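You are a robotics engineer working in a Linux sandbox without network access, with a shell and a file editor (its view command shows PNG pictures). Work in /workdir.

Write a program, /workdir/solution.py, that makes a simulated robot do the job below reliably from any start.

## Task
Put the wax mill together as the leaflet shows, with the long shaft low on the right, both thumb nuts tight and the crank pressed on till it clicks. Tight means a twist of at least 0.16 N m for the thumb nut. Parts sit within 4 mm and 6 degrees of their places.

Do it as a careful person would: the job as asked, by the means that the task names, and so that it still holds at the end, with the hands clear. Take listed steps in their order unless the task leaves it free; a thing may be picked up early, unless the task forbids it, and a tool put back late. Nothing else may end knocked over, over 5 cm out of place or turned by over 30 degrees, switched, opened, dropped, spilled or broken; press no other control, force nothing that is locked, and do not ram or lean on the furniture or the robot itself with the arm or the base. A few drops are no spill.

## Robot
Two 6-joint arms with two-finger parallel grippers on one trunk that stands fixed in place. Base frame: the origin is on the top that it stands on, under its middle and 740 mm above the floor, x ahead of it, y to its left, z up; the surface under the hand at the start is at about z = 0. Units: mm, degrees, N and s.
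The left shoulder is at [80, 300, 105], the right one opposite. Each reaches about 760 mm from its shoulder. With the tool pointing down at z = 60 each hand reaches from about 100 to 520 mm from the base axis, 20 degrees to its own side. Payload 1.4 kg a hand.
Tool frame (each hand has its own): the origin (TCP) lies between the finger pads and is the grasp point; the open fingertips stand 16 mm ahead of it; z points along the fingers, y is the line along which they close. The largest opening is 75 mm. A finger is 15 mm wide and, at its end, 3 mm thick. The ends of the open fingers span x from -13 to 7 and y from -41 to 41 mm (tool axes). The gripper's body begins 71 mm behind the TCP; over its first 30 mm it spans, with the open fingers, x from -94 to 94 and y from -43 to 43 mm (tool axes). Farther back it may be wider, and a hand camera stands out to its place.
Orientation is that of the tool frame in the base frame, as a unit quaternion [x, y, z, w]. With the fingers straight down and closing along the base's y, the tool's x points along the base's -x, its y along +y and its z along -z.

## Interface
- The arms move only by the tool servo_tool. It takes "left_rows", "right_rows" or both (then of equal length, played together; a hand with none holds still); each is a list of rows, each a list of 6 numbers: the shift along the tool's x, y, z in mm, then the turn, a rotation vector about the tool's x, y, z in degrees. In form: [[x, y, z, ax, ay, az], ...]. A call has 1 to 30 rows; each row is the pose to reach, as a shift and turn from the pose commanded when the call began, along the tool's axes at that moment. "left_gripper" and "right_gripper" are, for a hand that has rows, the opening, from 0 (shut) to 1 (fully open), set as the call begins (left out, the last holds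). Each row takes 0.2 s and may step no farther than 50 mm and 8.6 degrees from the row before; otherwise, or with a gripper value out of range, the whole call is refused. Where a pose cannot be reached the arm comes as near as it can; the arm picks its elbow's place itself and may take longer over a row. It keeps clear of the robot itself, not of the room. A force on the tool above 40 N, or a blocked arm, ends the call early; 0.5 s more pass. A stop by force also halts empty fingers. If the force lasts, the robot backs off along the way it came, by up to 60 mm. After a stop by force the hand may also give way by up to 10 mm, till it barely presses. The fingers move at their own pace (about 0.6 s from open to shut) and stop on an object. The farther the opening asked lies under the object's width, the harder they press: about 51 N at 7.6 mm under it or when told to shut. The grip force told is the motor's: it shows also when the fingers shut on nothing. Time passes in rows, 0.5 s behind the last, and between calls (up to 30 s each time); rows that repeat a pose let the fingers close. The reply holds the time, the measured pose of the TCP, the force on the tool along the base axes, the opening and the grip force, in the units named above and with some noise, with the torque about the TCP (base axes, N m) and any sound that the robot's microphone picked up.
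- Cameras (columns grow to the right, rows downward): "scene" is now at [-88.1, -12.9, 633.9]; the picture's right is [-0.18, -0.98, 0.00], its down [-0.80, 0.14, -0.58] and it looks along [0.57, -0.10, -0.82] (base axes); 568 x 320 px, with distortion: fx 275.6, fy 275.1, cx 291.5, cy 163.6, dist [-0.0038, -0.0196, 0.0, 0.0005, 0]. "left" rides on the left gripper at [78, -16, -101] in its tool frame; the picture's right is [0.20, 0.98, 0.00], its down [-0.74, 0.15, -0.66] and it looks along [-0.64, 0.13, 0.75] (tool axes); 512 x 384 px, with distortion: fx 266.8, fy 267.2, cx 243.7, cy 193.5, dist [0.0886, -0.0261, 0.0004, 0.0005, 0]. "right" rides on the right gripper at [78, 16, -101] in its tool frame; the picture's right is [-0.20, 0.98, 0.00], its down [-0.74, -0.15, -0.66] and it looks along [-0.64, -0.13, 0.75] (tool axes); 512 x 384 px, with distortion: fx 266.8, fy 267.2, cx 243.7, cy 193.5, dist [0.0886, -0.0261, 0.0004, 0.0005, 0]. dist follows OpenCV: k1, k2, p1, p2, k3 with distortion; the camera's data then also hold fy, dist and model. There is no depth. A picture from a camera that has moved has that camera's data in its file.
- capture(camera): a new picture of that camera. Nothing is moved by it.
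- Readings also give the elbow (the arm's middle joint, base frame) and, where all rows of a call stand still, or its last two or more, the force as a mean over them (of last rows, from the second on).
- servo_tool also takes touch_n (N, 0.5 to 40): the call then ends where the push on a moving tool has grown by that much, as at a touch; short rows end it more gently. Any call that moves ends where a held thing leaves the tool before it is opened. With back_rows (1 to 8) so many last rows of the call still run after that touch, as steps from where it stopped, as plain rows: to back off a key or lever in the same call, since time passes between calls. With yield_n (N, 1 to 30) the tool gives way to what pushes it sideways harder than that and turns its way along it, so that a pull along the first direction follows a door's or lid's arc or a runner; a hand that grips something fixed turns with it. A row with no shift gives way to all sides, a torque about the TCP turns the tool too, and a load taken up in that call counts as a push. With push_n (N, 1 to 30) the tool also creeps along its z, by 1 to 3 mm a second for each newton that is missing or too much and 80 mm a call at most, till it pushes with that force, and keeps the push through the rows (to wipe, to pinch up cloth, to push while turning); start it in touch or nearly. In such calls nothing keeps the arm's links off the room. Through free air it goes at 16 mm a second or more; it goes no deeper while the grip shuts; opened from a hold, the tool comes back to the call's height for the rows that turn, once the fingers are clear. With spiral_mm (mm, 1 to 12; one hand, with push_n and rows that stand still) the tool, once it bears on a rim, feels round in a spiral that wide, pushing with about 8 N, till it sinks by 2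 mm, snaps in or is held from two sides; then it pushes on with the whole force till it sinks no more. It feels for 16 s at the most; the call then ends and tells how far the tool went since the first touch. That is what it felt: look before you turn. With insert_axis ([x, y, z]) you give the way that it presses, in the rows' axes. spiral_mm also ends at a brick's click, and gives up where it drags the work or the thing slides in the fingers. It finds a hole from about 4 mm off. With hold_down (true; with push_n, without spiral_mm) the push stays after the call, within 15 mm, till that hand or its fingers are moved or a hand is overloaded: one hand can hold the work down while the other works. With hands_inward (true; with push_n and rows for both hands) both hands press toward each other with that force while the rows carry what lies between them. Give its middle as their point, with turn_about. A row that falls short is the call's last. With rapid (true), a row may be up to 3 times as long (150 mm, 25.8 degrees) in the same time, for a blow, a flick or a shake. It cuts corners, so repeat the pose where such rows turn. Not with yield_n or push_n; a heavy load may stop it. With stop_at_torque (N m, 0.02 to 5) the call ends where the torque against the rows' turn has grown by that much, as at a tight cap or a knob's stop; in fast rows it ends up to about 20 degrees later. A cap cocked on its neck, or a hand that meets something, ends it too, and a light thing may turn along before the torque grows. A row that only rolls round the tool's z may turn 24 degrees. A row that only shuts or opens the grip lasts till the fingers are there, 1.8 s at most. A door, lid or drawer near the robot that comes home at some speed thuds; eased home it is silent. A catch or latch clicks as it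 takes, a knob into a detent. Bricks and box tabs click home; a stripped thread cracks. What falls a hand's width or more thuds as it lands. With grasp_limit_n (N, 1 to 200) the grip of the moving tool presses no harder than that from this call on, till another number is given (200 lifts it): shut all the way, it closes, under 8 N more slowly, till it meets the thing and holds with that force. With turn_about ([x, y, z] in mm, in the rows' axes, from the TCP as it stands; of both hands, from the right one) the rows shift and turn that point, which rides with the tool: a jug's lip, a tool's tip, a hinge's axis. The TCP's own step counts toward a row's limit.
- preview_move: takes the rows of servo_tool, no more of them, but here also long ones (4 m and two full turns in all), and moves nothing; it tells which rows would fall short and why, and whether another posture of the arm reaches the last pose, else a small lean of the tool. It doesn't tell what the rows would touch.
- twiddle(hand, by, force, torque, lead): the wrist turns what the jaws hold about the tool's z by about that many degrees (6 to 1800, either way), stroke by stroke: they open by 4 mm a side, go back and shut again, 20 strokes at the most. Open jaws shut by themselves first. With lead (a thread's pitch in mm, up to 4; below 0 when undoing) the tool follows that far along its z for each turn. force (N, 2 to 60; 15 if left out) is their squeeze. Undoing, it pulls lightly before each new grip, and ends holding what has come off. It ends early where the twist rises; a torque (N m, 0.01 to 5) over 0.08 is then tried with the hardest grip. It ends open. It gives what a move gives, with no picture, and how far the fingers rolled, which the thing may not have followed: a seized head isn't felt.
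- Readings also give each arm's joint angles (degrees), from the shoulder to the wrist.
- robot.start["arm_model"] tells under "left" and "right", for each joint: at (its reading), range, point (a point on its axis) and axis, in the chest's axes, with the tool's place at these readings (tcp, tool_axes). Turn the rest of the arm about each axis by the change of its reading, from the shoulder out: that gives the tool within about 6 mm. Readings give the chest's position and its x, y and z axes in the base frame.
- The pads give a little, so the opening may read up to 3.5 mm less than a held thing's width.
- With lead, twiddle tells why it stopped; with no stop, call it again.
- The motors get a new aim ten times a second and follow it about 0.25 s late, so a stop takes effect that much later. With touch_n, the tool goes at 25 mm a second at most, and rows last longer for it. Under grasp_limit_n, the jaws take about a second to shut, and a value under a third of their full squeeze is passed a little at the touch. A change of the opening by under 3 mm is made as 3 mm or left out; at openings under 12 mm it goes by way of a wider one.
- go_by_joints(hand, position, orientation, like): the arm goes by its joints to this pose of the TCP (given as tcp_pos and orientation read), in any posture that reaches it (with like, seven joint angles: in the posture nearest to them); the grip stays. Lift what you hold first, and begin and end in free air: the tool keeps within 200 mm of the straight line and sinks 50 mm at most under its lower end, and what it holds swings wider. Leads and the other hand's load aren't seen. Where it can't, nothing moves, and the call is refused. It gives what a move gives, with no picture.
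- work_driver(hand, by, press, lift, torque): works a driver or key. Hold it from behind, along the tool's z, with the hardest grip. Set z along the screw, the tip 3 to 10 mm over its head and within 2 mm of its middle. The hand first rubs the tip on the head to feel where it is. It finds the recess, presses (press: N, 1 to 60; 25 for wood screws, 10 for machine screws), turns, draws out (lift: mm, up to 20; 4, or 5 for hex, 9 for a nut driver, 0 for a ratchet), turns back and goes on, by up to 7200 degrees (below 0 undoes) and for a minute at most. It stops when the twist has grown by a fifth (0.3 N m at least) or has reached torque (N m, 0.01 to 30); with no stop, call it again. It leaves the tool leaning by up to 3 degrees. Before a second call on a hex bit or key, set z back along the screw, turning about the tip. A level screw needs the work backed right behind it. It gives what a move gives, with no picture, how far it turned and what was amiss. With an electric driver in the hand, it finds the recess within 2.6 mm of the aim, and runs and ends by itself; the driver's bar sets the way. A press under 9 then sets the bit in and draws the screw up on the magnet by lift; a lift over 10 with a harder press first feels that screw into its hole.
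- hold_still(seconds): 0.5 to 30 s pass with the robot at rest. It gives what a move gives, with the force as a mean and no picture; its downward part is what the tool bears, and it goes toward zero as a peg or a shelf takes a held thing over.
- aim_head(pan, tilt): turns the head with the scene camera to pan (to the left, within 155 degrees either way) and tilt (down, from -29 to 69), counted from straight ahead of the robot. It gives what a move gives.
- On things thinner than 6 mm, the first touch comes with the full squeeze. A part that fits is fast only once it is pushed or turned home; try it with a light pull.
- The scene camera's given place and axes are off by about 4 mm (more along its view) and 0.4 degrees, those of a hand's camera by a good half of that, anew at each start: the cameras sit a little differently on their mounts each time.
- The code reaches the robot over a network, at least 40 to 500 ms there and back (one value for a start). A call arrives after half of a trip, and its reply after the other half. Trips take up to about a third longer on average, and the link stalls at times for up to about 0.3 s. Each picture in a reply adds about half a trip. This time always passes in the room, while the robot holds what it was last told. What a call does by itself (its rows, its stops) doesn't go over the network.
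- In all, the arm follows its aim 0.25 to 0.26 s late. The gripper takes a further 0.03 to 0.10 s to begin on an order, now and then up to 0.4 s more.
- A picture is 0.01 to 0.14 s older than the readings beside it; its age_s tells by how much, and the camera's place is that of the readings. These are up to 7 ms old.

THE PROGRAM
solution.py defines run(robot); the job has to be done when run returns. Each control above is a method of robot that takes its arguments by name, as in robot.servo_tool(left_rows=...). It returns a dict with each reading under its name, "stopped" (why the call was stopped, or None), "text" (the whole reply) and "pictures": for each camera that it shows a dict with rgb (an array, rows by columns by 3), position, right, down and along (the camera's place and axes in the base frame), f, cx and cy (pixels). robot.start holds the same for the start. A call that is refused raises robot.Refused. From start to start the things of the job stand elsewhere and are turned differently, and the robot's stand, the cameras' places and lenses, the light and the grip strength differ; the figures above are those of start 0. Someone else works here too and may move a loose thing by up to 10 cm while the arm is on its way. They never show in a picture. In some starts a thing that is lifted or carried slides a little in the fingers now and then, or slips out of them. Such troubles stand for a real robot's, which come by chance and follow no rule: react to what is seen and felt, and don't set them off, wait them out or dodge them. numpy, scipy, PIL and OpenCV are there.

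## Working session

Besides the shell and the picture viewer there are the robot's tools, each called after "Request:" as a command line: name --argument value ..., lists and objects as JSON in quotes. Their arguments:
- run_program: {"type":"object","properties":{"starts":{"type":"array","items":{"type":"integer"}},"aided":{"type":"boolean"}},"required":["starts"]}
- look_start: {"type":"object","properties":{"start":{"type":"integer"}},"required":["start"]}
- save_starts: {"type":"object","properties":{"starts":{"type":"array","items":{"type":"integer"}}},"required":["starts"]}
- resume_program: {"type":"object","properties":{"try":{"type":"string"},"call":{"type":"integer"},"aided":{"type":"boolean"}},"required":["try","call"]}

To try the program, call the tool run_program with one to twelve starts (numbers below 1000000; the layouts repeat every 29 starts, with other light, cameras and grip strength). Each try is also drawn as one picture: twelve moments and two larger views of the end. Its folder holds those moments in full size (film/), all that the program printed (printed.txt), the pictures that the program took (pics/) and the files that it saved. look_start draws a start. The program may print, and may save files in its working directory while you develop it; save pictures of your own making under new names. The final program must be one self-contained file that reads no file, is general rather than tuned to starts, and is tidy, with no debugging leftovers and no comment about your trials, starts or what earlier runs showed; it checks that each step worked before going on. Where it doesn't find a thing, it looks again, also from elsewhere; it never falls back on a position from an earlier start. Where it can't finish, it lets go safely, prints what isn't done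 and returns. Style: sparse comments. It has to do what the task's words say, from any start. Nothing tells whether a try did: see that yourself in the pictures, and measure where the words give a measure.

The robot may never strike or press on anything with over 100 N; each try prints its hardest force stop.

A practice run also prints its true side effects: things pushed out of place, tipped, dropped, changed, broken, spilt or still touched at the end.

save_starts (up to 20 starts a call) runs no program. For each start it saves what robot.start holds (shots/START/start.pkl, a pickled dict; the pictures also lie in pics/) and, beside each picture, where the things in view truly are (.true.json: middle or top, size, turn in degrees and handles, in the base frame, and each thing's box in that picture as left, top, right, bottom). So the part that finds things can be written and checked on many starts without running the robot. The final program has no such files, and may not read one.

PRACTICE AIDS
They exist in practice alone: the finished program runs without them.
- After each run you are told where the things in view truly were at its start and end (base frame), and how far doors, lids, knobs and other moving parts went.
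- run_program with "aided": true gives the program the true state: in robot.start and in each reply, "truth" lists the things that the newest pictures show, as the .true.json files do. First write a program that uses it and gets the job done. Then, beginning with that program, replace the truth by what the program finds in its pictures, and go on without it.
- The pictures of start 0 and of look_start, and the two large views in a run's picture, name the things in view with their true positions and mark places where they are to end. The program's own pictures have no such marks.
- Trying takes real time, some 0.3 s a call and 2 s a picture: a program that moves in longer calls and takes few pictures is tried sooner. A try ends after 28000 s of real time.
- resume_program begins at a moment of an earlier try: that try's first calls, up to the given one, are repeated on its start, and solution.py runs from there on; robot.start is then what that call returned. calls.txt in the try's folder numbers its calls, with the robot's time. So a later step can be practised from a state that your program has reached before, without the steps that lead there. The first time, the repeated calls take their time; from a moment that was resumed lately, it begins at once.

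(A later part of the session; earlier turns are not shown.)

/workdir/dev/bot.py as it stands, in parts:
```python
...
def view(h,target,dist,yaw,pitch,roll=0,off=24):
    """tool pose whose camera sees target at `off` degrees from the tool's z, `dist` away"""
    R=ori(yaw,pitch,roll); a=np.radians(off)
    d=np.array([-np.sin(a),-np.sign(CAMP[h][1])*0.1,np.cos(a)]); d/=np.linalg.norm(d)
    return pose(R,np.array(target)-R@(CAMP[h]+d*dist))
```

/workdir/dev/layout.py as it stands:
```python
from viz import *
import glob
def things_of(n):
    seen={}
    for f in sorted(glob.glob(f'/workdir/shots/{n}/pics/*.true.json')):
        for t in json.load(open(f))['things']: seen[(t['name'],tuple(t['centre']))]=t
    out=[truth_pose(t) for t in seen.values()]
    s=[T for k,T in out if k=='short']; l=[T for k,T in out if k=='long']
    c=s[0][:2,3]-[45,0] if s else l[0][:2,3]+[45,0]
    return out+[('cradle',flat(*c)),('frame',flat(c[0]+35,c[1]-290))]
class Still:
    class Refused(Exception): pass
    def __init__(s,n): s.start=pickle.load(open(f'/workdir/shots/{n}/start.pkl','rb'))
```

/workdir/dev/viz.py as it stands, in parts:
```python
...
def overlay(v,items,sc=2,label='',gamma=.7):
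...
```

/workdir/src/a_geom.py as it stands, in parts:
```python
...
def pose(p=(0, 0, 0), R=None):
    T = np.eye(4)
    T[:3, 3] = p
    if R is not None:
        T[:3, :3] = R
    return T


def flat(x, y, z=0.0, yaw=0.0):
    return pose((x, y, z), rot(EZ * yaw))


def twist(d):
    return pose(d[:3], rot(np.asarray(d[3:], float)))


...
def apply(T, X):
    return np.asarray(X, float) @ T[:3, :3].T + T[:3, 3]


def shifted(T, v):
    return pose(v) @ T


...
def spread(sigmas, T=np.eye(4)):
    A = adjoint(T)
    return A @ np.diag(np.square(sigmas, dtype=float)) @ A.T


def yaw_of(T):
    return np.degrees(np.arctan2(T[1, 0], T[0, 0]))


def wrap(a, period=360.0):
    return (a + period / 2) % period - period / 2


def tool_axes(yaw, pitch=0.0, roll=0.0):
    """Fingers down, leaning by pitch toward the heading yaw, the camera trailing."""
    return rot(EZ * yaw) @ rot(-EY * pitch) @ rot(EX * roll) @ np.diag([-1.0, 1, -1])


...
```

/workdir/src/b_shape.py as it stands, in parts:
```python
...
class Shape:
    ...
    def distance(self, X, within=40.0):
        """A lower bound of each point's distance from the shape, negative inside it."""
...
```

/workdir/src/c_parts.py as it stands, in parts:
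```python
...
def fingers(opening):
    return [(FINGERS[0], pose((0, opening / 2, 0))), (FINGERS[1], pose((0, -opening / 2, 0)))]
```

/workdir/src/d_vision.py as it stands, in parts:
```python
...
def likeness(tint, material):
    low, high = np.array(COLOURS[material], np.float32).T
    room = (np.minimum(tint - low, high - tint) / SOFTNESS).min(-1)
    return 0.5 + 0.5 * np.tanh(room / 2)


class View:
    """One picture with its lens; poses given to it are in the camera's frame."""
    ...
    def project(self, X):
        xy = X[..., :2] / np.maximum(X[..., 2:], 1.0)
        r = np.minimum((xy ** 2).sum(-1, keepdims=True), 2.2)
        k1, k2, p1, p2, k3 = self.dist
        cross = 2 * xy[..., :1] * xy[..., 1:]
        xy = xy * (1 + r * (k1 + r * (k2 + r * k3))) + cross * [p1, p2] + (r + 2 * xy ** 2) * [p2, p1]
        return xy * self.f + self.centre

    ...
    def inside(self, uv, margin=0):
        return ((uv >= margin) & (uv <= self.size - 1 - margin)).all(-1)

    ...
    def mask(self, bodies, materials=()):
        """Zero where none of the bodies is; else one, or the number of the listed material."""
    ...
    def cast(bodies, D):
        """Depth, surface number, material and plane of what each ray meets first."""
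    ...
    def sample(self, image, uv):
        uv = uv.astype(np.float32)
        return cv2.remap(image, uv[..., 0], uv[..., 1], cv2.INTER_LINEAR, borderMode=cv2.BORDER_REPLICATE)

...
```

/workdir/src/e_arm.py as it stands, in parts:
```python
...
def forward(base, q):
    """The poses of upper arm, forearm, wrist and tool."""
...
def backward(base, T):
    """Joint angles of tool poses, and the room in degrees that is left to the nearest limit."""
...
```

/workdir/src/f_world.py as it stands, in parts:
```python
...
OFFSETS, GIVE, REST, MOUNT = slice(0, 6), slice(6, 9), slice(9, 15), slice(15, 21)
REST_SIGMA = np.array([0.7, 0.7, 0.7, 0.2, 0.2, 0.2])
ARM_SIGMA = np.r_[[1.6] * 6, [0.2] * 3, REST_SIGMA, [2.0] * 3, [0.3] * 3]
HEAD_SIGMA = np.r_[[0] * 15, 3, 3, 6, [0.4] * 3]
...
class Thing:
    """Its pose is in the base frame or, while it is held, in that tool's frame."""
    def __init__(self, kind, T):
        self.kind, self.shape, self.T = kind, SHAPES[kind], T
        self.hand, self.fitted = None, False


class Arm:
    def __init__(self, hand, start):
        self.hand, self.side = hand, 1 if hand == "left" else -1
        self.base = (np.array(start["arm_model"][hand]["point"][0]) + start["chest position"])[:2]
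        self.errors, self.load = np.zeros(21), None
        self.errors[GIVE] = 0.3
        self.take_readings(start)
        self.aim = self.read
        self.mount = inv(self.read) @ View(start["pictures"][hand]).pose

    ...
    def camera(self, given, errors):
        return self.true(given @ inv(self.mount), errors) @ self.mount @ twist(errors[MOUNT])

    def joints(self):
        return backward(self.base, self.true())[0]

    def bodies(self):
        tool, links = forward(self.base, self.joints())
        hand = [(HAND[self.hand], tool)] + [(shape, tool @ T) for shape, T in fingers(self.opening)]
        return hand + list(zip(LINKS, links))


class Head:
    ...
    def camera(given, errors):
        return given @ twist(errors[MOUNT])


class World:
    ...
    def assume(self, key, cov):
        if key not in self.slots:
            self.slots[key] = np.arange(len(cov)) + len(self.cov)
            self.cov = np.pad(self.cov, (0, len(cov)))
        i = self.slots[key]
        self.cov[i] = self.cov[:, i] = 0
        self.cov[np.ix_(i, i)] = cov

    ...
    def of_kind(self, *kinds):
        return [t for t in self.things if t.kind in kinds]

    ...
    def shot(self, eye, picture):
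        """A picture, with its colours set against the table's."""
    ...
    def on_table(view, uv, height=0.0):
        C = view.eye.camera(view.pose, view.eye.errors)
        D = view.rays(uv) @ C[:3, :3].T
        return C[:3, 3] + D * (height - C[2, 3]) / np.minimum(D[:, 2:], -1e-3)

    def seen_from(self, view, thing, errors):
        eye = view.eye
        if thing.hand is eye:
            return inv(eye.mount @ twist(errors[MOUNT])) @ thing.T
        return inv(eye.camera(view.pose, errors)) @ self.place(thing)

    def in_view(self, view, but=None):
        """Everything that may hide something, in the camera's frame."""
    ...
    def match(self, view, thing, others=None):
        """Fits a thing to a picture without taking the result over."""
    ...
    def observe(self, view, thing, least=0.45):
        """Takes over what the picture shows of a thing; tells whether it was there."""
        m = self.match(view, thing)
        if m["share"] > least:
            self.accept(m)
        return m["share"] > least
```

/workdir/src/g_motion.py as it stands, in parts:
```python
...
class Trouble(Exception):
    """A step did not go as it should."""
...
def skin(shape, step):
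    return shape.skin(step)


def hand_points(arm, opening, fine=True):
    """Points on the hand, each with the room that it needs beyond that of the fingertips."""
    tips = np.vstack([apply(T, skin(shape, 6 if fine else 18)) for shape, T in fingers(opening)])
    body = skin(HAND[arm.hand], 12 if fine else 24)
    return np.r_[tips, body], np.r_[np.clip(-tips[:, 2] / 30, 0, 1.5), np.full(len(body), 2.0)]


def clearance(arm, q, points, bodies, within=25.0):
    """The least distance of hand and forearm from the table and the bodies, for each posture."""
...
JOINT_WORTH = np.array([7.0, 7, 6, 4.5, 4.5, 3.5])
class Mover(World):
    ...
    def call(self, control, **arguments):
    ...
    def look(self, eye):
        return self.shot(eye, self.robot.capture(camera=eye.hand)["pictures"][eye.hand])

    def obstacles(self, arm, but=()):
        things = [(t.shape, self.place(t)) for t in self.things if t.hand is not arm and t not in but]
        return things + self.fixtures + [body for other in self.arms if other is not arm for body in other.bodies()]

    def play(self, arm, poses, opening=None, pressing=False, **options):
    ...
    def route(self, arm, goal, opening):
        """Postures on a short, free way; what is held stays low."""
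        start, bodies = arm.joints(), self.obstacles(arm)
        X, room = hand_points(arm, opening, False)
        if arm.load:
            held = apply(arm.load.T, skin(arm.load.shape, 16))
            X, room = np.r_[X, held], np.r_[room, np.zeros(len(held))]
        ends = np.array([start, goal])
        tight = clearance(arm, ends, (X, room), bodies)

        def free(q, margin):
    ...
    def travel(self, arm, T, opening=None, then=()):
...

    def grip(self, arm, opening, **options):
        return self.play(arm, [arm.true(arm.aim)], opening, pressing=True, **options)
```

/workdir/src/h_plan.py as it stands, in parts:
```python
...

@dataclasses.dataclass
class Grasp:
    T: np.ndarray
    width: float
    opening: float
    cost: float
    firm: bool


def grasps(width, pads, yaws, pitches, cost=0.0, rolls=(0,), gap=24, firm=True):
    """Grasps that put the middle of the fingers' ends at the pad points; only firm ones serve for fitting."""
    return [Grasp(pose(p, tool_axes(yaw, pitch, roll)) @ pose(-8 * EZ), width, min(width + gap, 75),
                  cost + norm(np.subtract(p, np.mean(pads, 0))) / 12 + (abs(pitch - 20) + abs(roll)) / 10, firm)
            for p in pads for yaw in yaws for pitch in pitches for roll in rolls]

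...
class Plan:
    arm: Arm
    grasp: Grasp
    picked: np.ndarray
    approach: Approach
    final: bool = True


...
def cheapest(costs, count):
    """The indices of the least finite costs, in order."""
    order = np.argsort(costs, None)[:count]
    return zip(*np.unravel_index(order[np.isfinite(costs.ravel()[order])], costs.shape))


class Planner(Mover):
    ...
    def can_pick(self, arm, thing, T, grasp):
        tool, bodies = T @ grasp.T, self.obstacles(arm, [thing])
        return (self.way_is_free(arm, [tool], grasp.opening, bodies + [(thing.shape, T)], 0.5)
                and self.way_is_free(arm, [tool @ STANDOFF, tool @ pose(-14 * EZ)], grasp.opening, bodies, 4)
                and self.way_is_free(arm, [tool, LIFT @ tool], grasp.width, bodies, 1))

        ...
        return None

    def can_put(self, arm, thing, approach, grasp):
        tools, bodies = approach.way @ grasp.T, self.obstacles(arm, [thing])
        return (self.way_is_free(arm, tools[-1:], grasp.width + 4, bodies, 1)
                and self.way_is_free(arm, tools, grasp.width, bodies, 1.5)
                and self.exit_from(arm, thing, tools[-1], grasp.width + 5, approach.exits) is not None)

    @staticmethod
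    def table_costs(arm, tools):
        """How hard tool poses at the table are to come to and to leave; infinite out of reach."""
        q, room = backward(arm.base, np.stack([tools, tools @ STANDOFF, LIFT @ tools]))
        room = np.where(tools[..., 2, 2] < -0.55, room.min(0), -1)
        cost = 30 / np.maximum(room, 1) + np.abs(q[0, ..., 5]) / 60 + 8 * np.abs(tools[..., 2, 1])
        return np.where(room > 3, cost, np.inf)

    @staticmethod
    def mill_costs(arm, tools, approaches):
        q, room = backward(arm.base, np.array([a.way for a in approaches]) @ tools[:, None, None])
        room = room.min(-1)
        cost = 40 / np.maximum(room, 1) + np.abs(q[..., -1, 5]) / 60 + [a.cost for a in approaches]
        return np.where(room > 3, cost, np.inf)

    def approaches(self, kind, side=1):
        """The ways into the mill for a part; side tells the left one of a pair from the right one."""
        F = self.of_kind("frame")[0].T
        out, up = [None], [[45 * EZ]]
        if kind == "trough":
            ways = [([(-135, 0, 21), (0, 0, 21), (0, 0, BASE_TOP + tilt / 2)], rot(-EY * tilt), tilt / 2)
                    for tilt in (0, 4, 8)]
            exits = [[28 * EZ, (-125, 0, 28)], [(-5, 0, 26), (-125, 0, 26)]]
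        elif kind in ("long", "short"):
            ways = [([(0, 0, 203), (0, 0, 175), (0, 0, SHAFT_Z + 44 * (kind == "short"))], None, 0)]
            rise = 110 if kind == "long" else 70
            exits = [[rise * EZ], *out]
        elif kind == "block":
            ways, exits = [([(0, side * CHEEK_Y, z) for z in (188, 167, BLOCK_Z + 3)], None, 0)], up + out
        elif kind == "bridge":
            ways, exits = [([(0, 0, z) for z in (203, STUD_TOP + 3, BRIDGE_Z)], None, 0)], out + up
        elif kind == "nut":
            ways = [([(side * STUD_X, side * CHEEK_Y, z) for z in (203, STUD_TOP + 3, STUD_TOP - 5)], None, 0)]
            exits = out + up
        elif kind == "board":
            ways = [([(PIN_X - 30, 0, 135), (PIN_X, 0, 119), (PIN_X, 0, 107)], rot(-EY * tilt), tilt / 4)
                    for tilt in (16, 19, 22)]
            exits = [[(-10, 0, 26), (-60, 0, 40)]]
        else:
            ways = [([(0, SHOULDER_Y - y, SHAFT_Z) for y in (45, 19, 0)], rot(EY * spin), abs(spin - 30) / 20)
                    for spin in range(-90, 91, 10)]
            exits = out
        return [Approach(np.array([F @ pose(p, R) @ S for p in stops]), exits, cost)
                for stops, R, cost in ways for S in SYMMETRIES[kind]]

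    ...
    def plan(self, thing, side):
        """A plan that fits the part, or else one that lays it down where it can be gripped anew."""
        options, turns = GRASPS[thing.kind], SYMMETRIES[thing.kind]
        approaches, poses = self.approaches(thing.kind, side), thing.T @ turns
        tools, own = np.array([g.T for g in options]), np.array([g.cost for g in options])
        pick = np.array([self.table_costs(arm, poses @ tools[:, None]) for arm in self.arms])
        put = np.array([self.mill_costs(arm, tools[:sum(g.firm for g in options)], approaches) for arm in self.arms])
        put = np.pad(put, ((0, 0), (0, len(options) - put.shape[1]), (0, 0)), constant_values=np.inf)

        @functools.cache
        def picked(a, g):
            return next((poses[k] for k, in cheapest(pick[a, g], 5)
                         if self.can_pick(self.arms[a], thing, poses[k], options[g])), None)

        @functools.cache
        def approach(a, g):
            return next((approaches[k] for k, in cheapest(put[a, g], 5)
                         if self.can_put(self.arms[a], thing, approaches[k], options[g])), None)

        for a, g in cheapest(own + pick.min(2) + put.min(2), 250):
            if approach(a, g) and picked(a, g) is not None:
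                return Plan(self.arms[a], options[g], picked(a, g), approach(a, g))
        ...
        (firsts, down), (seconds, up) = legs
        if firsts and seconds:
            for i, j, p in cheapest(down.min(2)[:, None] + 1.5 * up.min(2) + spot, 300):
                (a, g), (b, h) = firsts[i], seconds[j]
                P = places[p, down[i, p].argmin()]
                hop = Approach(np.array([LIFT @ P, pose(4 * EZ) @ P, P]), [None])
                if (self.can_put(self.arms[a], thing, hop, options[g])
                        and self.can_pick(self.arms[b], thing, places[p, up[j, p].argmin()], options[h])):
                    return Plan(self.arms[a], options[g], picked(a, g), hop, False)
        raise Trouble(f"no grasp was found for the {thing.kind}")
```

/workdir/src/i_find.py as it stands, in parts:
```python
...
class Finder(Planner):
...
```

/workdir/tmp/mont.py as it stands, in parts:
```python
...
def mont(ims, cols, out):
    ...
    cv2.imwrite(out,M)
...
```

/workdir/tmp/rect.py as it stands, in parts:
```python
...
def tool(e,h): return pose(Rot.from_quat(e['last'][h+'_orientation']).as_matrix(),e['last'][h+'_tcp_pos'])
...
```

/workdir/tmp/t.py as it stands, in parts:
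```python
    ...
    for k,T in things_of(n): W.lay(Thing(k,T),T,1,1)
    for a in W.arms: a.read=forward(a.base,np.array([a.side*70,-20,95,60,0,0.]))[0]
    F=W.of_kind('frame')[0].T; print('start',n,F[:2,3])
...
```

View /workdir/tmp/a.png

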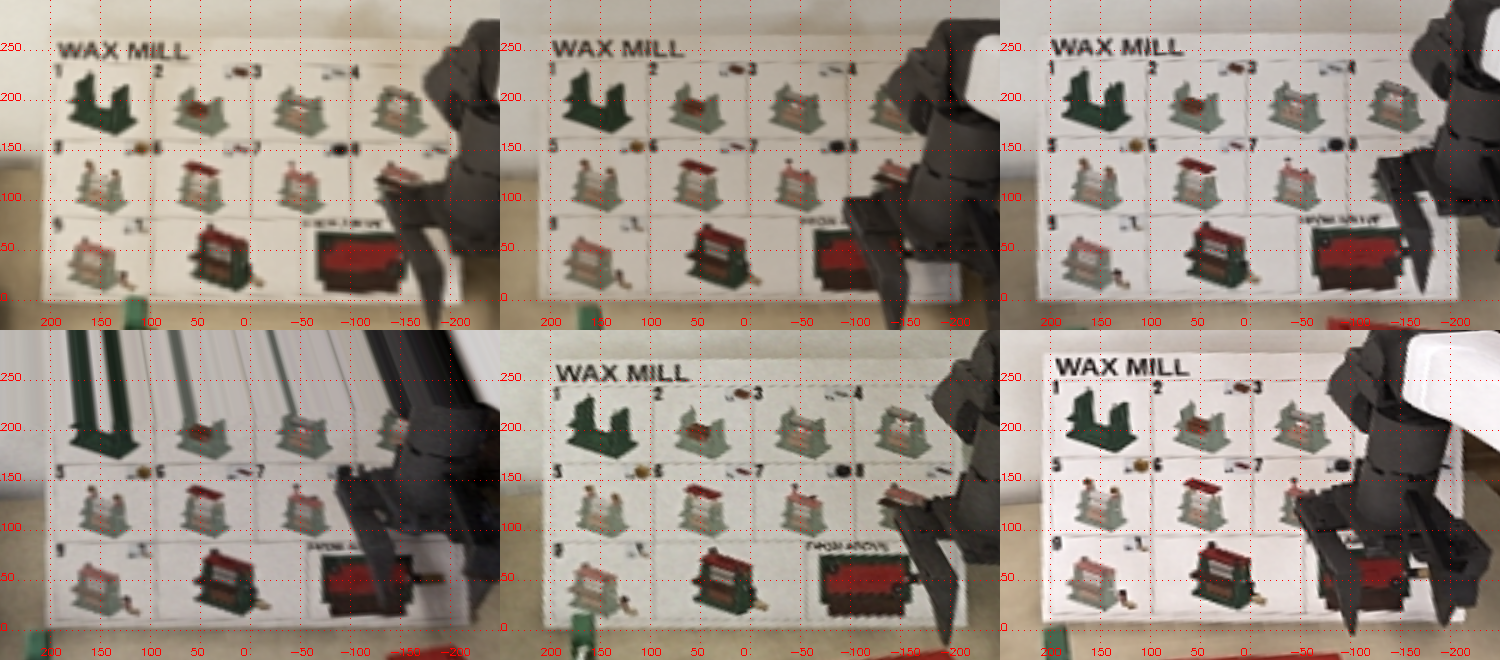

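```bash
cd /workdir; cat > tmp/t5.py <<'E'
from layout import *
from i_find import *
P=np.array([T[:3,3] for n in range(20) for k,T in things_of(n) if k not in('leaflet',)])
print(P.min(0),P.max(0))
for k in ('nut','block','bridge','crank','board','trough'):
    Q=np.array([T[:2,3] for n in range(20) for kk,T in things_of(n) if kk==k]); print(k,len(Q),Q.min(0),Q.max(0))
print(np.array([T[:2,3] for n in range(20) for kk,T in things_of(n) if kk=='nut']).round().astype(int).tolist())
W=Finder(Still(0)); cam=np.array([-88,0,634.])
X=np.array([(x,y,8) for x in range(60,640,15) for y in range(-520,-60,15)]); arm=W.arms[1]
res=[]
for j1 in range(-120,50,15):
  for j2 in range(-75,20,15):
    for j3 in range(70,171,20):
      for j4 in (20,50,75):
        q=np.array([j1,j2,j3,j4,0,0.]); tool,links=forward(arm.base,q)
        if backward(arm.base,tool)[1]<5 or tool[2,3]<215 or tool[2,3]>420: continue
        B=[(HAND['right'],tool)]+[(s,tool@T) for s,T in fingers(75)]+list(zip(LINKS,links))+W.fixtures[1:2]
        A=np.vstack([apply(T,s.corners) for s,T in B])
        if A[:,1].min()<-590 or A[:,0].min()<-170 or A[:,1].max()>-110: continue
        hid=np.isfinite(View.cast([(s,pose(-cam)@T) for s,T in B],X-cam)[0])
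        res.append((hid.mean(),q,tool[:3,3],hid))
res.sort(key=lambda r:r[0])
for r in res[:8]: print(round(r[0],2),r[1],r[2])
for a in res[:3]:
    b=sorted(res,key=lambda r:(r[3]&a[3]).mean())[:3]
    for r in b: print(a[1],'+',r[1],r[2],(r[3]&a[3]).mean().round(3))
E
./py tmp/t5.py
```

```text
[ -17. -566.    0.] [644. 390.  30.]
nut 30 [ -17. -522.] [ 391. -107.]
block 39 [  60. -566.] [471. 141.]
bridge 20 [ 170. -560.] [ 490. -144.]
crank 20 [ 134.34 -335.51] [362.4  -44.61]
board 20 [ 134. -207.] [587. 167.]
trough 20 [420. -26.] [644. 362.]
[[344, -466], [384, -364], [159, -271], [160, -480], [140, -292], [180, -276], [246, -364], [71, -491], [299, -267], [285, -335], [156, -445], [357, -408], [156, -447], [218, -314], [272, -375], [196, -107], [135, -197], [-17, -154], [215, -330], [147, -492], [158, -268], [330, -325], [340, -355], [-7, -446], [152, -508], [47, -492], [84, -178], [391, -426], [358, -324], [385, -522]]
0.09 [-15. -30.  90.  50.   0.   0.] [ 331.24 -372.71  384.41]
0.09 [-15. -30.  90.  75.   0.   0.] [ 261.67 -354.06  306.96]
0.1 [-30. -45. 110.  50.   0.   0.] [ 258.36 -414.58  308.02]
0.1 [-15. -30. 110.  20.   0.   0.] [ 395.94 -390.04  350.03]
0.1 [  0. -30.  90.  50.   0.   0.] [ 340.81 -300.    384.41]
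0.1 [-15. -30. 110.  50.   0.   0.] [ 325.13 -371.07  246.96]
0.11 [  0. -30.  90.  75.   0.   0.] [ 268.79 -300.    306.96]
0.11 [-30. -45. 110.  75.   0.   0.] [ 190.38 -375.33  237.14]
[-15. -30.  90.  50.   0.   0.] + [15. 15. 70. 50.  0.  0.] [ 509.91 -179.42  239.97] 0.069
[-15. -30.  90.  50.   0.   0.] + [-120.  -30.  110.   50.    0.    0.] [ -77.39 -537.8   246.96] 0.069
[-15. -30.  90.  50.   0.   0.] + [-120.  -30.   90.   50.    0.    0.] [ -80.56 -543.28  384.41] 0.069
[-15. -30.  90.  75.   0.   0.] + [15. 15. 70. 50.  0.  0.] [ 509.91 -179.42  239.97] 0.069
[-15. -30.  90.  75.   0.   0.] + [-120.  -30.  110.   50.    0.    0.] [ -77.39 -537.8   246.96] 0.069
[-15. -30.  90.  75.   0.   0.] + [-120.  -30.   90.   50.    0.    0.] [ -80.56 -543.28  384.41] 0.069
[-30. -45. 110.  50.   0.   0.] + [15. 15. 70. 50.  0.  0.] [ 509.91 -179.42  239.97] 0.067
[-30. -45. 110.  50.   0.   0.] + [ 0. 15. 70. 20.  0.  0.] [ 607.8  -300.    336.26] 0.068
[-30. -45. 110.  50.   0.   0.] + [ 0. 15. 70. 50.  0.  0.] [ 525.79 -300.    239.97] 0.068
```

```bash
cd /workdir; python3 - <<'E'
import re
p='src/h_plan.py'; s=open(p).read()
a=s.index('@dataclasses.dataclass\nclass Approach'); b=s.index('@dataclasses.dataclass\nclass Plan:')
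s=s[:a]+'''@dataclasses.dataclass
class Approach:
    """The poses that a part passes on its way in, and the shifts by which the opened hand may leave."""
    stops: np.ndarray
    exits: list
    frame: Thing = None
    cost: float = 0.0

    @property
    def way(self):
        return self.frame.T @ self.stops if self.frame else self.stops


'''+s[b:]
s=s.replace('''    approach: Approach
    final: bool = True
''','''    approach: Approach
''')
s=s.replace('''        F = self.of_kind("frame")[0].T
        out, up''','''        out, up''')
s=s.replace('''[Approach(np.array([F @ pose(p, R) @ S for p in stops]), exits, cost)''','''[Approach(np.array([pose(p, R) @ S for p in stops]), exits, self.frame, cost)''')
s=s.replace('''        approaches, poses = self.approaches(thing.kind, side), thing.T @ turns
        tools, own = np.array([g.T for g in options]), np.array([g.cost for g in options])
        pick = np.array([self.table_costs(arm, poses @ tools[:, None]) for arm in self.arms])
        put = np.array([self.mill_costs(arm, tools[:sum(g.firm for g in options)], approaches) for arm in self.arms])
        put = np.pad(put, ((0, 0), (0, len(options) - put.shape[1]), (0, 0)), constant_values=np.inf)

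        @functools.cache
        def picked(a, g):
            return next((poses[k] for k, in cheapest(pick[a, g], 5)
                         if self.can_pick(self.arms[a], thing, poses[k], options[g])), None)
''','''        if thing.hand:
            options = [dataclasses.replace(thing.grasp, T=inv(thing.T))] + options
        approaches, poses = self.approaches(thing.kind, side), self.place(thing) @ turns
        tools, own, firm = (np.array([getattr(g, key) for g in options]) for key in ("T", "cost", "firm"))
        pick = np.array([self.table_costs(arm, poses @ tools[:, None]) for arm in self.arms])
        put = np.full((2, len(options), len(approaches)), np.inf)
        put[:, firm] = [self.mill_costs(arm, tools[firm], approaches) for arm in self.arms]
        if thing.hand:
            pick[:] = np.inf
            pick[self.arms.index(thing.hand), 0, 0] = 0

        @functools.cache
        def picked(a, g):
            return next((poses[k] for k, in cheapest(pick[a, g], 5)
                         if thing.hand or self.can_pick(self.arms[a], thing, poses[k], options[g])), None)
''')
s=s.replace("picked(a, g), hop, False)","picked(a, g), hop)")
s=s.replace('''    def mill_costs(arm, tools, approaches):
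        q, room = backward(arm.base, np.array([a.way for a in approaches]) @ tools[:, None, None])''','''    def mill_costs(arm, tools, approaches):
        q, room = backward(arm.base, np.array([a.way for a in approaches]) @ inv(inv(tools))[:, None, None])''').replace("inv(inv(tools))","tools")
open(p,'w').write(s)

p='src/f_world.py'; s=open(p).read()
s=s.replace("self.hand, self.fitted = None, False","self.hand, self.grasp, self.fitted = None, None, False")
s=s.replace("ARM_SIGMA = np.r_[[1.6] * 6, [0.2] * 3,","ARM_SIGMA = np.r_[[1.6] * 6, [0.12] * 3,")
s=s.replace("self.errors[GIVE] = 0.3\n","self.errors[GIVE] = 0.12\n        self.parked = np.array([15.0 * self.side, -30, 90, 70, 0, 0])\n")
s=s.replace('''    def bodies(self):
        tool, links = forward(self.base, self.joints())''','''    def bodies(self, q=None):
        tool, links = forward(self.base, self.joints() if q is None else q)''')
s=s.replace('''    @staticmethod
    def place(thing):''','''    @property
    def frame(self):
        return self.of_kind("frame")[0]

    @staticmethod
    def place(thing):''')
open(p,'w').write(s)

p='src/g_motion.py'; s=open(p).read()
s=s.replace('''    def obstacles(self, arm, but=()):
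        things = [(t.shape, self.place(t)) for t in self.things if t.hand is not arm and t not in but]
        return things + self.fixtures + [body for other in self.arms if other is not arm for body in other.bodies()]
''','''    def other(self, arm):
        return self.arms[arm is self.arms[0]]

    def obstacles(self, arm, but=(), parked=True):
        things = [(t.shape, t.T) for t in self.things if t.hand is None and t not in but]
        return things + self.fixtures + self.other(arm).bodies(self.other(arm).parked if parked else None)
''')
s=s.replace("start, bodies = arm.joints(), self.obstacles(arm)","start, bodies = arm.joints(), self.obstacles(arm, parked=False)")
s=s.replace('''    def grip(self''','''    def park(self, arm):
        if np.abs(arm.joints() - arm.parked).max() > 6:
            self.travel(arm, forward(arm.base, arm.parked)[0])

    def go(self, arm, T, opening=None):
        """Travels to a pose once the other arm is out of the way."""
        self.park(self.other(arm))
        self.travel(arm, T, opening)

    def grip(self''')
open(p,'w').write(s)
E
sed -i 's/p.final/p.approach.frame/; s/a.read=forward(a.base,np.array(\[a.side\*70,-20,95,60,0,0.\]))\[0\]/a.read=forward(a.base,a.parked)[0]/' tmp/t.py; ./py tmp/t.py "range(0,3)"
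```

```text
start 0 [348. -50.]
  trough  485  151   -9:  l w3 pad(-28,0) pitch25 room 23/40 put[ 0.  -0.4 -0.9] 0.3s
  long    268  239    0:  l w44 pad(0,0) pitch20 room 35/45 put[ 0.7 -0.3 -0.6] 0.1s
  short   358  240    0:  l w44 pad(0,0) pitch20 room 34/31 put[ 0.5 -0.3 -0.8] 0.1s
  block   189   30  -34:  l w27 pad(0,0) pitch40 room 33/20 put[ 0.6  0.  -0.8] 0.0s
  block   258 -195 -106:  r w27 pad(0,0) pitch30 room 32/17 put[ 0.5  0.  -0.9] 0.1s
  bridge  447 -315   -1:  r w59 pad(0,0) pitch40 room 45/20 put[ 0.6  0.  -0.8] 0.0s
  nut     344 -466 -156:  r w30 pad(0,0) pitch35 room 37/25 put[ 0.4  0.4 -0.8] 0.0s
  board   451  -98  164:  r w48 pad(0,16) pitch15 room 32/28 put[ 0.3  0.3 -0.9] 1.2s
  crank   301 -246  -26:  r w26 pad(58,-50) pitch25 room 44/29 put[ 0.2  0.4 -0.9] 0.1s
start 1 [348.   0.]
  trough  534   35  102:  l w3 pad(-28,0) pitch30 room 27/32 put[ 0.2 -0.4 -0.9] via 165,70 | l w3 pad(-28,0) pitch25 room 38/41 put[ 0.  -0.4 -0.9] 3.0s
  long    268  289    0:  l w44 pad(0,0) pitch20 room 25/48 put[ 0.7 -0.3 -0.6] 0.2s
  short   358  290    0:  l w44 pad(0,0) pitch20 room 26/34 put[ 0.5 -0.3 -0.8] 0.1s
  block   174 -251 -114:  l w27 pad(0,0) pitch45 room 40/31 put[ 0.7  0.  -0.7] 0.1s
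  block   365 -481 -106:  r w27 pad(0,0) pitch35 room 33/19 put[ 0.6  0.  -0.8] 0.1s
  bridge  461 -222   23:  r w59 pad(0,0) pitch45 room 45/21 put[ 0.7  0.  -0.7] 0.2s
  nut     384 -364 -129:  r w30 pad(0,0) pitch40 room 32/27 put[ 0.5  0.5 -0.8] 0.1s
  board   188 -113 -112:  l w48 pad(0,0) pitch25 room 43/40 put[ 0.3 -0.4 -0.9] 0.1s
  crank   279 -231   17:  r w26 pad(58,-50) pitch25 room 10/33 put[ 0.2  0.4 -0.9] 0.5s
start 2 [348.  50.]
  trough  484  143  -84:  l w3 pad(-28,0) pitch25 room 43/41 put[ 0.  -0.4 -0.9] 0.2s
  long    268  339    0:  l w44 pad(0,6) pitch15 room 14/41 put[ 0.7 -0.3 -0.6] 0.4s
  short   358  340    0:  l w44 pad(0,0) pitch20 room 32/36 put[ 0.5 -0.3 -0.8] 0.1s
  block   163  -45  -56:  l w27 pad(0,0) pitch30 room 52/17 put[ 0.5  0.  -0.9] 0.0s
  bridge  440 -223   -6:  r w13 pad(0,0) pitch45 room 31/25 put[ 0.   0.7 -0.7] 0.0s
  nut     159 -271  -19:  r w30 pad(0,0) pitch-25 room 25/20 put[ 0.2 -0.4 -0.9] via 165,-210 | l w30 pad(0,0) pitch35 room 52/29 put[ 0.5 -0.3 -0.8] 0.8s
  board   207   85  156:  r w48 pad(0,0) pitch25 room 59/39 put[ 0.3  0.4 -0.9] 0.1s
  crank   234 -153   24:  r w26 pad(58,-50) pitch25 room 23/35 put[ 0.2  0.4 -0.9] 0.1s
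```

```bash
cd /workdir; cat > src/i_find.py <<'E'
from h_plan import *


# ---------------------------------------------------------------- finding things

# For each kind: its colours, the first of them telling most, and the turns on the table worth trying.
LOOKS = dict(frame=(("green",), range(-30, 31, 15)), rack=(("steel", "wood"), range(-30, 31, 15)),
             trough=(("copper",), range(0, 180, 15)), bridge=(("red",), range(0, 180, 15)),
             board=(("brown",), range(0, 180, 12)), block=(("brass",), range(0, 180, 15)),
             crank=(("iron", "wood"), range(0, 360, 15)), nut=(("iron",), [0]),
             long=(("steel",), range(0, 360, 15)), short=(("steel",), range(0, 180, 15)))
COUNT = dict(frame=1, cradle=1, trough=1, bridge=1, board=1, block=2, crank=1, nut=2, long=1, short=1)
TABLE_LOW, TABLE_HIGH = np.array([[-130, -640], [740, 580]])
# The leaflet's print: across, up and how dark it is there.
PRINT = np.array([(y, z, 1.0) for y in (148, 50, -50, -148) for z in (108, 183)]
                 + [(160, 33, 1), (30, 42, 2), (-85, 40, 2), (-130, 40, 2), (170, 250, 1), (100, 250, 1)]
                 + [(y, z, 0) for y in (196, 99, 0, -99, -196) for z in (110, 190)]
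                 + [(y, z, 0) for y in (160, 80, -20) for z in (75, 155)]
                 + [(y, 40, 0) for y in (198, 90, -35)] + [(y, 250, 0) for y in (20, -60, -140)])


def cut(image, x, y, w, h):
    return cv2.warpAffine(image, np.float32([[1, 0, -x], [0, 1, -y]]), (w, h), flags=cv2.INTER_NEAREST)


def on_ground(T, kind):
    return flat(*T[:2, 3], -SHAPES[kind].low[2], yaw_of(T))


class Finder(Planner):
    def __init__(self, robot):
        super().__init__(robot)
        self.trial = Thing("nut", np.eye(4))
        cells = np.stack(np.meshgrid(*map(np.arange, TABLE_LOW + 30, TABLE_HIGH - 20, (20, 20)), [10.0]), -1).reshape(-1, 3)
        reach = np.min([norm(cells[:, :2] - arm.base, axis=1) for arm in self.arms], 0)
        self.cells = cells[(reach > 70) & (reach < 640) & (norm(cells, axis=1) > 80)]
        self.unseen, self.hints, self.refuted = np.ones(len(self.cells), bool), [], []

    def clear(self, view, but=None):
        """The pixels that show nothing known."""
        return cv2.dilate(view.mask(self.in_view(view, but)), np.ones((5, 5))) == 0

    def sightings(self, view, kind, but=None):
        """Poses on the table whose silhouettes cover patches of a kind's colour, with how well they do."""
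        shape, (colours, yaws) = SHAPES[kind], LOOKS[kind]
        X = self.on_table(view, np.stack(np.meshgrid(*(np.arange(2, n, 4) for n in view.size)), -1).reshape(-1, 2))
        table = np.uint8(((X[:, :2] > TABLE_LOW) & (X[:, :2] < TABLE_HIGH)).all(1)).reshape(view.size[1] // 4, -1)
        clear = self.clear(view, but) & (cv2.resize(table, view.size, interpolation=cv2.INTER_NEAREST) > 0)
        likes = [np.float32(likeness(view.tint, colour) * clear) for colour in colours]
        C = inv(view.eye.camera(view.pose, view.eye.errors))
        middle, rest = (shape.low + shape.high) / 2, -shape.low[2]
        level = min(middle[2] + rest, 50)
        patches = cv2.morphologyEx(np.uint8(likes[0] > 0.5), cv2.MORPH_OPEN, np.ones((2, 2)))
        joined = cv2.dilate(patches, np.ones((21, 21) if kind == "rack" else (3, 3)))
        _, labels, stats, centres = cv2.connectedComponentsWithStats(joined)
        found = []
        for k in np.argsort(-stats[1:, 4])[:12] + 1:
            patch, at = (labels == k) & (patches > 0), self.on_table(view, [centres[k]], level)[0]
            area = np.count_nonzero(view.mask([(shape, C @ flat(*(at - middle)[:2], rest))], colours[:1]))
            if not 0.15 * area < patch.sum() < 3 * area:
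                continue
            tried = []
            for yaw in yaws:
                T = flat(*(at - rot(EZ * yaw) @ middle)[:2], rest, yaw)
                for slide in (0.5, 0.1):
                    M = view.mask([(shape, C @ T)], colours)
                    x, y, w, h = cv2.boundingRect(M)
                    if not w:
                        break
                    r = int(slide * max(w, h)) + 2
                    score = sum(cv2.matchTemplate(cut(2 * like - clear, x - r, y - r, w + 2 * r, h + 2 * r),
                                                  np.float32(M[y:y + h, x:x + w] == j + 1), cv2.TM_CCORR)
                                for j, like in enumerate(likes))
                    uv = view.project(apply(C, [*apply(T, middle)[:2], level]))
                    ends = self.on_table(view, [uv, uv + cv2.minMaxLoc(score)[3] - r], level)
                    T = shifted(T, ends[1] - ends[0])
                M = view.mask([(shape, C @ T)], colours)
                hit = sum(like[M == j + 1].sum() for j, like in enumerate(likes))
                whole = np.count_nonzero(M) - 0.7 * np.count_nonzero(M[~clear]) + np.count_nonzero(patch & (M == 0))
                tried.append((hit / max(whole, 1), T))
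            found.append(sorted(tried, key=lambda t: -t[0]))
        return sorted(found, key=lambda tried: -tried[0][0])

    def spot(self, view, kind, but=None):
        """Where a picture shows things of a kind that are not yet known: cover, share of edges met, pose."""
        found, others = [], self.in_view(view, but)
        for tried in self.sightings(view, kind, but)[:4]:
            fits = []
            for cover, T in tried[:8 if kind == "block" and view.eye is not self.head else 3]:
                if cover > max(0.3, 0.8 * tried[0][0]):
                    self.trial.kind, self.trial.shape, self.trial.T = kind, SHAPES[kind], T
                    self.assume(self.trial, spread([3, 3, 0.1, 0.1, 0.1, 6]))
                    m = self.match(view, self.trial, others)
                    fits.append((tried[0][0], m["share"], on_ground(T @ twist(m["d"]), kind)))
            found += sorted(fits, key=lambda f: f[1])[-1:]
        return sorted(found, key=lambda f: -f[0] * f[1])

    def spot_leaflet(self, view):
        places = np.array([flat(x, y, 0, yaw) for x in range(450, 740, 8) for y in range(-560, 500, 10)
                           for yaw in range(-15, 16, 5)])
        places = inv(view.pose) @ places
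        X = np.c_[PRINT[:, 1] * 138 / 265 - 96, PRINT[:, :2]]
        uv = view.project(X @ places[:, :3, :3].swapaxes(1, 2) + places[:, None, :3, 3])
        shown = view.inside(uv) & (view.sample(np.float32(self.clear(view)), uv) > 0.9)
        dark = -view.sample(cv2.GaussianBlur(view.tint[..., 2], (0, 0), 1.5), uv)
        a, b = (shown * (v - (v * shown).sum(1, keepdims=True) / (shown.sum(1, keepdims=True) + 1e-9))
                for v in (dark, PRINT[:, 2]))
        score = (a * b).sum(1) / (norm(a, axis=1) * norm(b, axis=1) + 1) * np.sqrt(shown.mean(1))
        if score.max() > 0.62:
            T = view.pose @ places[score.argmax()]
            self.lay(Thing("leaflet", T), T, 0, 0)

    def missing(self):
        return [kind for kind, count in COUNT.items() if len(self.of_kind(kind)) < count]

    def add(self, kind, T, view=None):
        """Takes a thing as found, unless something else is there or a closer look has ruled it out."""
        X = apply(T, skin(SHAPES[kind], 12))
        if (any(k == kind and norm(p - T[:3, 3]) < 25 for k, p in self.refuted)
                or any(t.shape.distance(apply(inv(self.place(t)), X)).min() < -4 for t in self.things)):
            return
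        thing = Thing(kind, T)
        self.lay(thing, T, 6, 8)
        if view:
            self.observe(view, thing, 0.3)
        if kind == "rack":
            thing.kind, thing.shape = "cradle", SHAPES["cradle"]
            for roller, seat in IN_CRADLE.items():
                self.lay(Thing(roller, seat), thing.T @ seat, 5, 2)

    def scan(self, view):
        """Takes in the missing things that a picture shows, and notes what else may be one."""
        if view.eye is self.head and not self.of_kind("leaflet"):
            self.spot_leaflet(view)
        for kind in self.missing():
            if kind in self.missing() and (kind not in IN_CRADLE or self.of_kind("cradle")):
                sought = "rack" if kind == "cradle" else kind
                for cover, share, T in self.spot(view, sought):
                    if cover * share < 0.33:
                        self.hints.append((cover * share, sought, T))
                    elif kind in self.missing():
                        self.add(sought, T, view)
        X = apply(inv(view.eye.camera(view.pose, view.eye.errors)), self.cells)
        uv, open_table = view.project(X), cv2.erode(np.float32(self.clear(view)), np.ones((7, 7)))
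        self.unseen &= ~((X[:, 2] > 0) & view.inside(uv, 15) & (view.sample(open_table, uv[None])[0] > 0.9))

    def scan_by_head(self, pan, tilt):
        self.call("aim_head", pan=pan, tilt=tilt)
        self.scan(self.look(self.head))

    def vantage(self, arms, target, distances=(200, 260, 320), heading=None, bodies=None):
        """The arm and pose from which a hand's camera best sees a point."""
        turns = np.array([pose(R=tool_axes(yaw, pitch, roll)) for yaw in range(-180, 180, 15)
                          for pitch in range(-20, 71, 10) for roll in (-20, 0, 20)])
        tools, costs = [], []
        for arm in arms:
            sights = np.array([apply(arm.mount, [0, 0.12 * d, d]) for d in distances])
            T = turns @ np.array([pose(-sight) for sight in sights])[:, None]
            T = pose(target) @ T.reshape(-1, 4, 4)
            q, room = backward(arm.base, T)
            along = T[:, :3, :3] @ arm.mount[:3, 2]
            cost = norm((q - arm.joints()) * JOINT_WORTH, axis=1) / 200 + 20 / np.maximum(room, 1)
            cost += 3 * along[:, 2] if heading is None else 8 * norm(along - heading, axis=1)
            tools.append(T)
            costs.append(np.where((room > 5) & (T[:, 2, 3] > 95) & (T[:, 1, 3] > TABLE_LOW[1] + 60)
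                                  & (T[:, 1, 3] < TABLE_HIGH[1] - 60) & (T[:, 0, 3] > TABLE_LOW[0]), cost, np.inf))
        for a, k in cheapest(np.array(costs), 150):
            arm, T = arms[a], tools[a][k]
            q, eye = backward(arm.base, T)[0], (T @ arm.mount)[:3, 3]
            hiding = self.obstacles(arm, bodies or ()) + arm.bodies(q)[3:]
            if (clearance(arm, q[None], hand_points(arm, 75, False), self.obstacles(arm), 30)[0] > 22
                    and View.cast([(shape, pose(-eye) @ B) for shape, B in hiding], (target - eye)[None])[0][0] > 0.93):
                return arm, T
        raise Trouble("no place to look from")

    def scan_by_hand(self, target):
        arm, T = self.vantage(self.arms, target)
        self.go(arm, T, 75)
        self.scan(self.look(arm))

    def search(self, kind, near=None):
        """Looks for a missing thing with the head, then with the hands where the head saw too little."""
        self.unseen[:], self.hints = True, []
        for arm in self.arms:
            self.park(arm)
        for pan, tilt in ((-12, 50), (-55, 62), (40, 60), (-95, 69)):
            if kind in self.missing():
                self.scan_by_head(pan, tilt)
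        if near is None:
            near = np.mean([t.T[:3, 3] for t in self.things if not t.hand], 0)
        for _ in range(8):
            if kind not in self.missing():
                return
            self.hints = [h for h in self.hints if h[0] > 0.12 and h[1] == kind]
            if self.hints:
                best = max(self.hints, key=lambda h: h[0])
                target = best[2][:3, 3]
            else:
                X = self.cells[self.unseen]
                X = X[np.min([t.shape.distance(apply(inv(t.T), X)) for t in self.things], 0) > 12]
                if not len(X):
                    break
                crowd = np.exp(-norm(X[:, None] - X, axis=2) / 60).sum(1)
                target = X[np.argmax(np.sqrt(crowd) / (norm(X - near, axis=1) + 100))]
            try:
                self.scan_by_hand(target)
            except Trouble:
                pass
            self.unseen &= norm(self.cells - target, axis=1) > 45
            self.hints = [h for h in self.hints if norm(h[2][:3, 3] - target) > 40]
        if kind in self.missing():
            raise Trouble(f"the {kind} was not found")
E
cat > tmp/t3.py <<'E'
from layout import *
from i_find import *
PER=dict(nut=1e-3,block=90,crank=360,frame=360,cradle=360,leaflet=360)
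ims=[]
for n in eval(sys.argv[1]):
    R=Still(n); W=Finder(R); truth=things_of(n)
    t0=time.time(); v=W.shot(W.head,R.start['pictures']['scene']); s='%2d'%n
    W.scan(v)
    for t in W.things:
        kind,T=t.kind,t.T
        e=min([(norm(T[:2,3]-U[:2,3]),wrap(yaw_of(T)-yaw_of(U),PER.get(kind,180))) for k,U in truth if k==kind]+[(999,0)])
        s+=' '+kind[:3]+(':%d,%d'%(e[0],e[1]) if e[0]<45 else ':XXXX')
    print(s,'miss',W.missing(),[(h[1],round(h[0],2)) for h in W.hints if h[0]>.12 and h[1] in W.missing()+['rack']],'%.1fs'%(time.time()-t0))
    ims.append(overlay(v,[(t.shape,W.seen_from(v,t,W.head.errors),W.in_view(v,t)) for t in W.things],1.6,str(n),1))
mont(ims,2,'tmp/a.png')
E
./py tmp/t3.py "range(20)"
```

```text
 0 lea:13,-5 fra:3,0 cra:4,0 lon:4,0 sho:4,0 tro:3,0 bri:3,0 boa:3,0 blo:2,0 blo:4,-1 miss ['crank', 'nut'] [('rack', np.float64(0.13)), ('crank', np.float64(0.29)), ('crank', np.float64(0.18)), ('nut', np.float64(0.23)), ('nut', np.float64(0.15)), ('nut', np.float64(0.13))] 3.9s
 1 lea:12,1 fra:2,0 cra:1,0 lon:1,0 sho:1,0 tro:2,0 bri:2,0 boa:1,0 blo:2,-2 cra:1,0 miss ['block', 'nut'] [('nut', np.float64(0.24))] 3.1s
 2 lea:13,-1 fra:4,0 cra:5,0 lon:4,0 sho:5,0 bri:1,0 boa:4,0 cra:4,1 nut:3,0 miss ['trough', 'block', 'nut'] [('block', np.float64(0.25))] 3.6s
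 3 fra:4,0 cra:4,0 lon:4,0 sho:3,0 tro:5,0 bri:3,0 boa:4,0 blo:2,-3 cra:3,1 miss ['block', 'nut'] [('rack', np.float64(0.16)), ('nut', np.float64(0.19))] 3.1s
 4 fra:6,0 cra:4,0 lon:4,0 sho:3,0 tro:5,0 boa:6,0 blo:5,0 cra:5,0 nut:5,0 miss ['bridge', 'block', 'nut'] [('block', np.float64(0.28))] 2.7s
 5 lea:11,4 fra:2,0 cra:1,0 lon:1,0 sho:0,0 tro:3,2 bri:2,0 boa:1,0 blo:1,1 blo:1,2 cra:0,3 nut:1,0 miss ['nut'] [('nut', np.float64(0.3)), ('nut', np.float64(0.23))] 3.2s
 6 fra:2,0 tro:5,1 boa:3,0 blo:5,-15 cra:3,2 nut:4,0 miss ['cradle', 'bridge', 'block', 'nut', 'long', 'short'] [('rack', np.float64(0.25)), ('rack', np.float64(0.14)), ('nut', np.float64(0.22))] 2.9s
 7 lea:14,4 fra:6,0 cra:7,0 lon:7,0 sho:7,0 tro:7,0 bri:8,0 boa:7,0 blo:9,-11 cra:6,1 miss ['block', 'nut'] [('rack', np.float64(0.14)), ('block', np.float64(0.32)), ('nut', np.float64(0.24))] 3.2s
 8 lea:6,8 fra:0,0 cra:2,0 lon:3,0 sho:3,0 tro:4,0 bri:0,0 boa:1,0 blo:2,0 cra:0,-7 miss ['block', 'nut'] [('block', np.float64(0.29)), ('nut', np.float64(0.24))] 4.5s
 9 fra:5,0 cra:3,0 lon:3,0 sho:3,0 tro:5,1 boa:5,0 blo:4,0 blo:6,11 cra:6,1 miss ['bridge', 'nut'] [('rack', np.float64(0.23))] 2.5s
10 lea:23,5 fra:4,0 cra:4,0 lon:4,0 sho:4,0 tro:5,0 bri:6,0 boa:4,0 blo:5,-12 cra:5,1 nut:5,0 miss ['block', 'nut'] [('rack', np.float64(0.13)), ('nut', np.float64(0.12))] 3.0s
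11 lea:9,-1 fra:2,0 tro:5,-2 bri:1,0 boa:3,0 blo:0,7 blo:1,-1 cra:2,1 nut:2,0 nut:1,0 miss ['cradle', 'long', 'short'] [] 2.6s
12 lea:17,2 fra:5,0 tro:6,0 bri:9,0 boa:5,0 blo:5,2 blo:7,-6 nut:7,0 nut:9,0 miss ['cradle', 'crank', 'long', 'short'] [('rack', np.float64(0.19)), ('crank', np.float64(0.32)), ('crank', np.float64(0.13))] 2.8s
13 fra:4,0 tro:7,0 bri:5,0 boa:6,0 blo:6,-1 blo:6,0 miss ['cradle', 'crank', 'nut', 'long', 'short'] [('crank', np.float64(0.32)), ('crank', np.float64(0.21)), ('crank', np.float64(0.19)), ('nut', np.float64(0.17))] 2.5s
14 lea:41,5 fra:3,0 bri:3,0 boa:4,0 blo:4,7 blo:5,-2 cra:3,0 nut:4,0 nut:4,0 miss ['cradle', 'trough', 'long', 'short'] [] 2.3s
15 lea:21,-11 fra:8,0 cra:12,0 lon:12,0 sho:12,0 tro:11,0 bri:8,0 boa:10,0 blo:9,-3 blo:9,-1 cra:8,0 nut:6,0 miss ['nut'] [] 3.0s
16 fra:3,0 tro:0,1 bri:3,0 boa:2,0 blo:1,-2 blo:1,21 nut:2,0 nut:2,0 miss ['cradle', 'crank', 'long', 'short'] [('rack', np.float64(0.17)), ('crank', np.float64(0.2)), ('crank', np.float64(0.17))] 2.6s
17 fra:3,0 bri:4,0 boa:4,0 blo:4,-3 blo:XXXX miss ['cradle', 'trough', 'crank', 'nut', 'long', 'short'] [('rack', np.float64(0.13)), ('trough', np.float64(0.29)), ('crank', np.float64(0.25)), ('crank', np.float64(0.14)), ('nut', np.float64(0.23)), ('nut', np.float64(0.12))] 2.6s
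18 lea:10,-7 fra:2,0 cra:2,0 lon:1,0 sho:1,0 tro:1,0 bri:2,0 boa:2,0 blo:2,-2 blo:2,3 cra:2,1 nut:2,0 miss ['nut'] [] 2.5s
19 fra:9,0 tro:11,0 bri:9,0 boa:10,0 blo:9,0 miss ['cradle', 'block', 'crank', 'nut', 'long', 'short'] [('rack', np.float64(0.17)), ('block', np.float64(0.3)), ('crank', np.float64(0.31)), ('crank', np.float64(0.19)), ('crank', np.float64(0.17)), ('crank', np.float64(0.16)), ('nut', np.float64(0.21)), ('nut', np.float64(0.21)), ('nut', np.float64(0.14))] 3.0s
```

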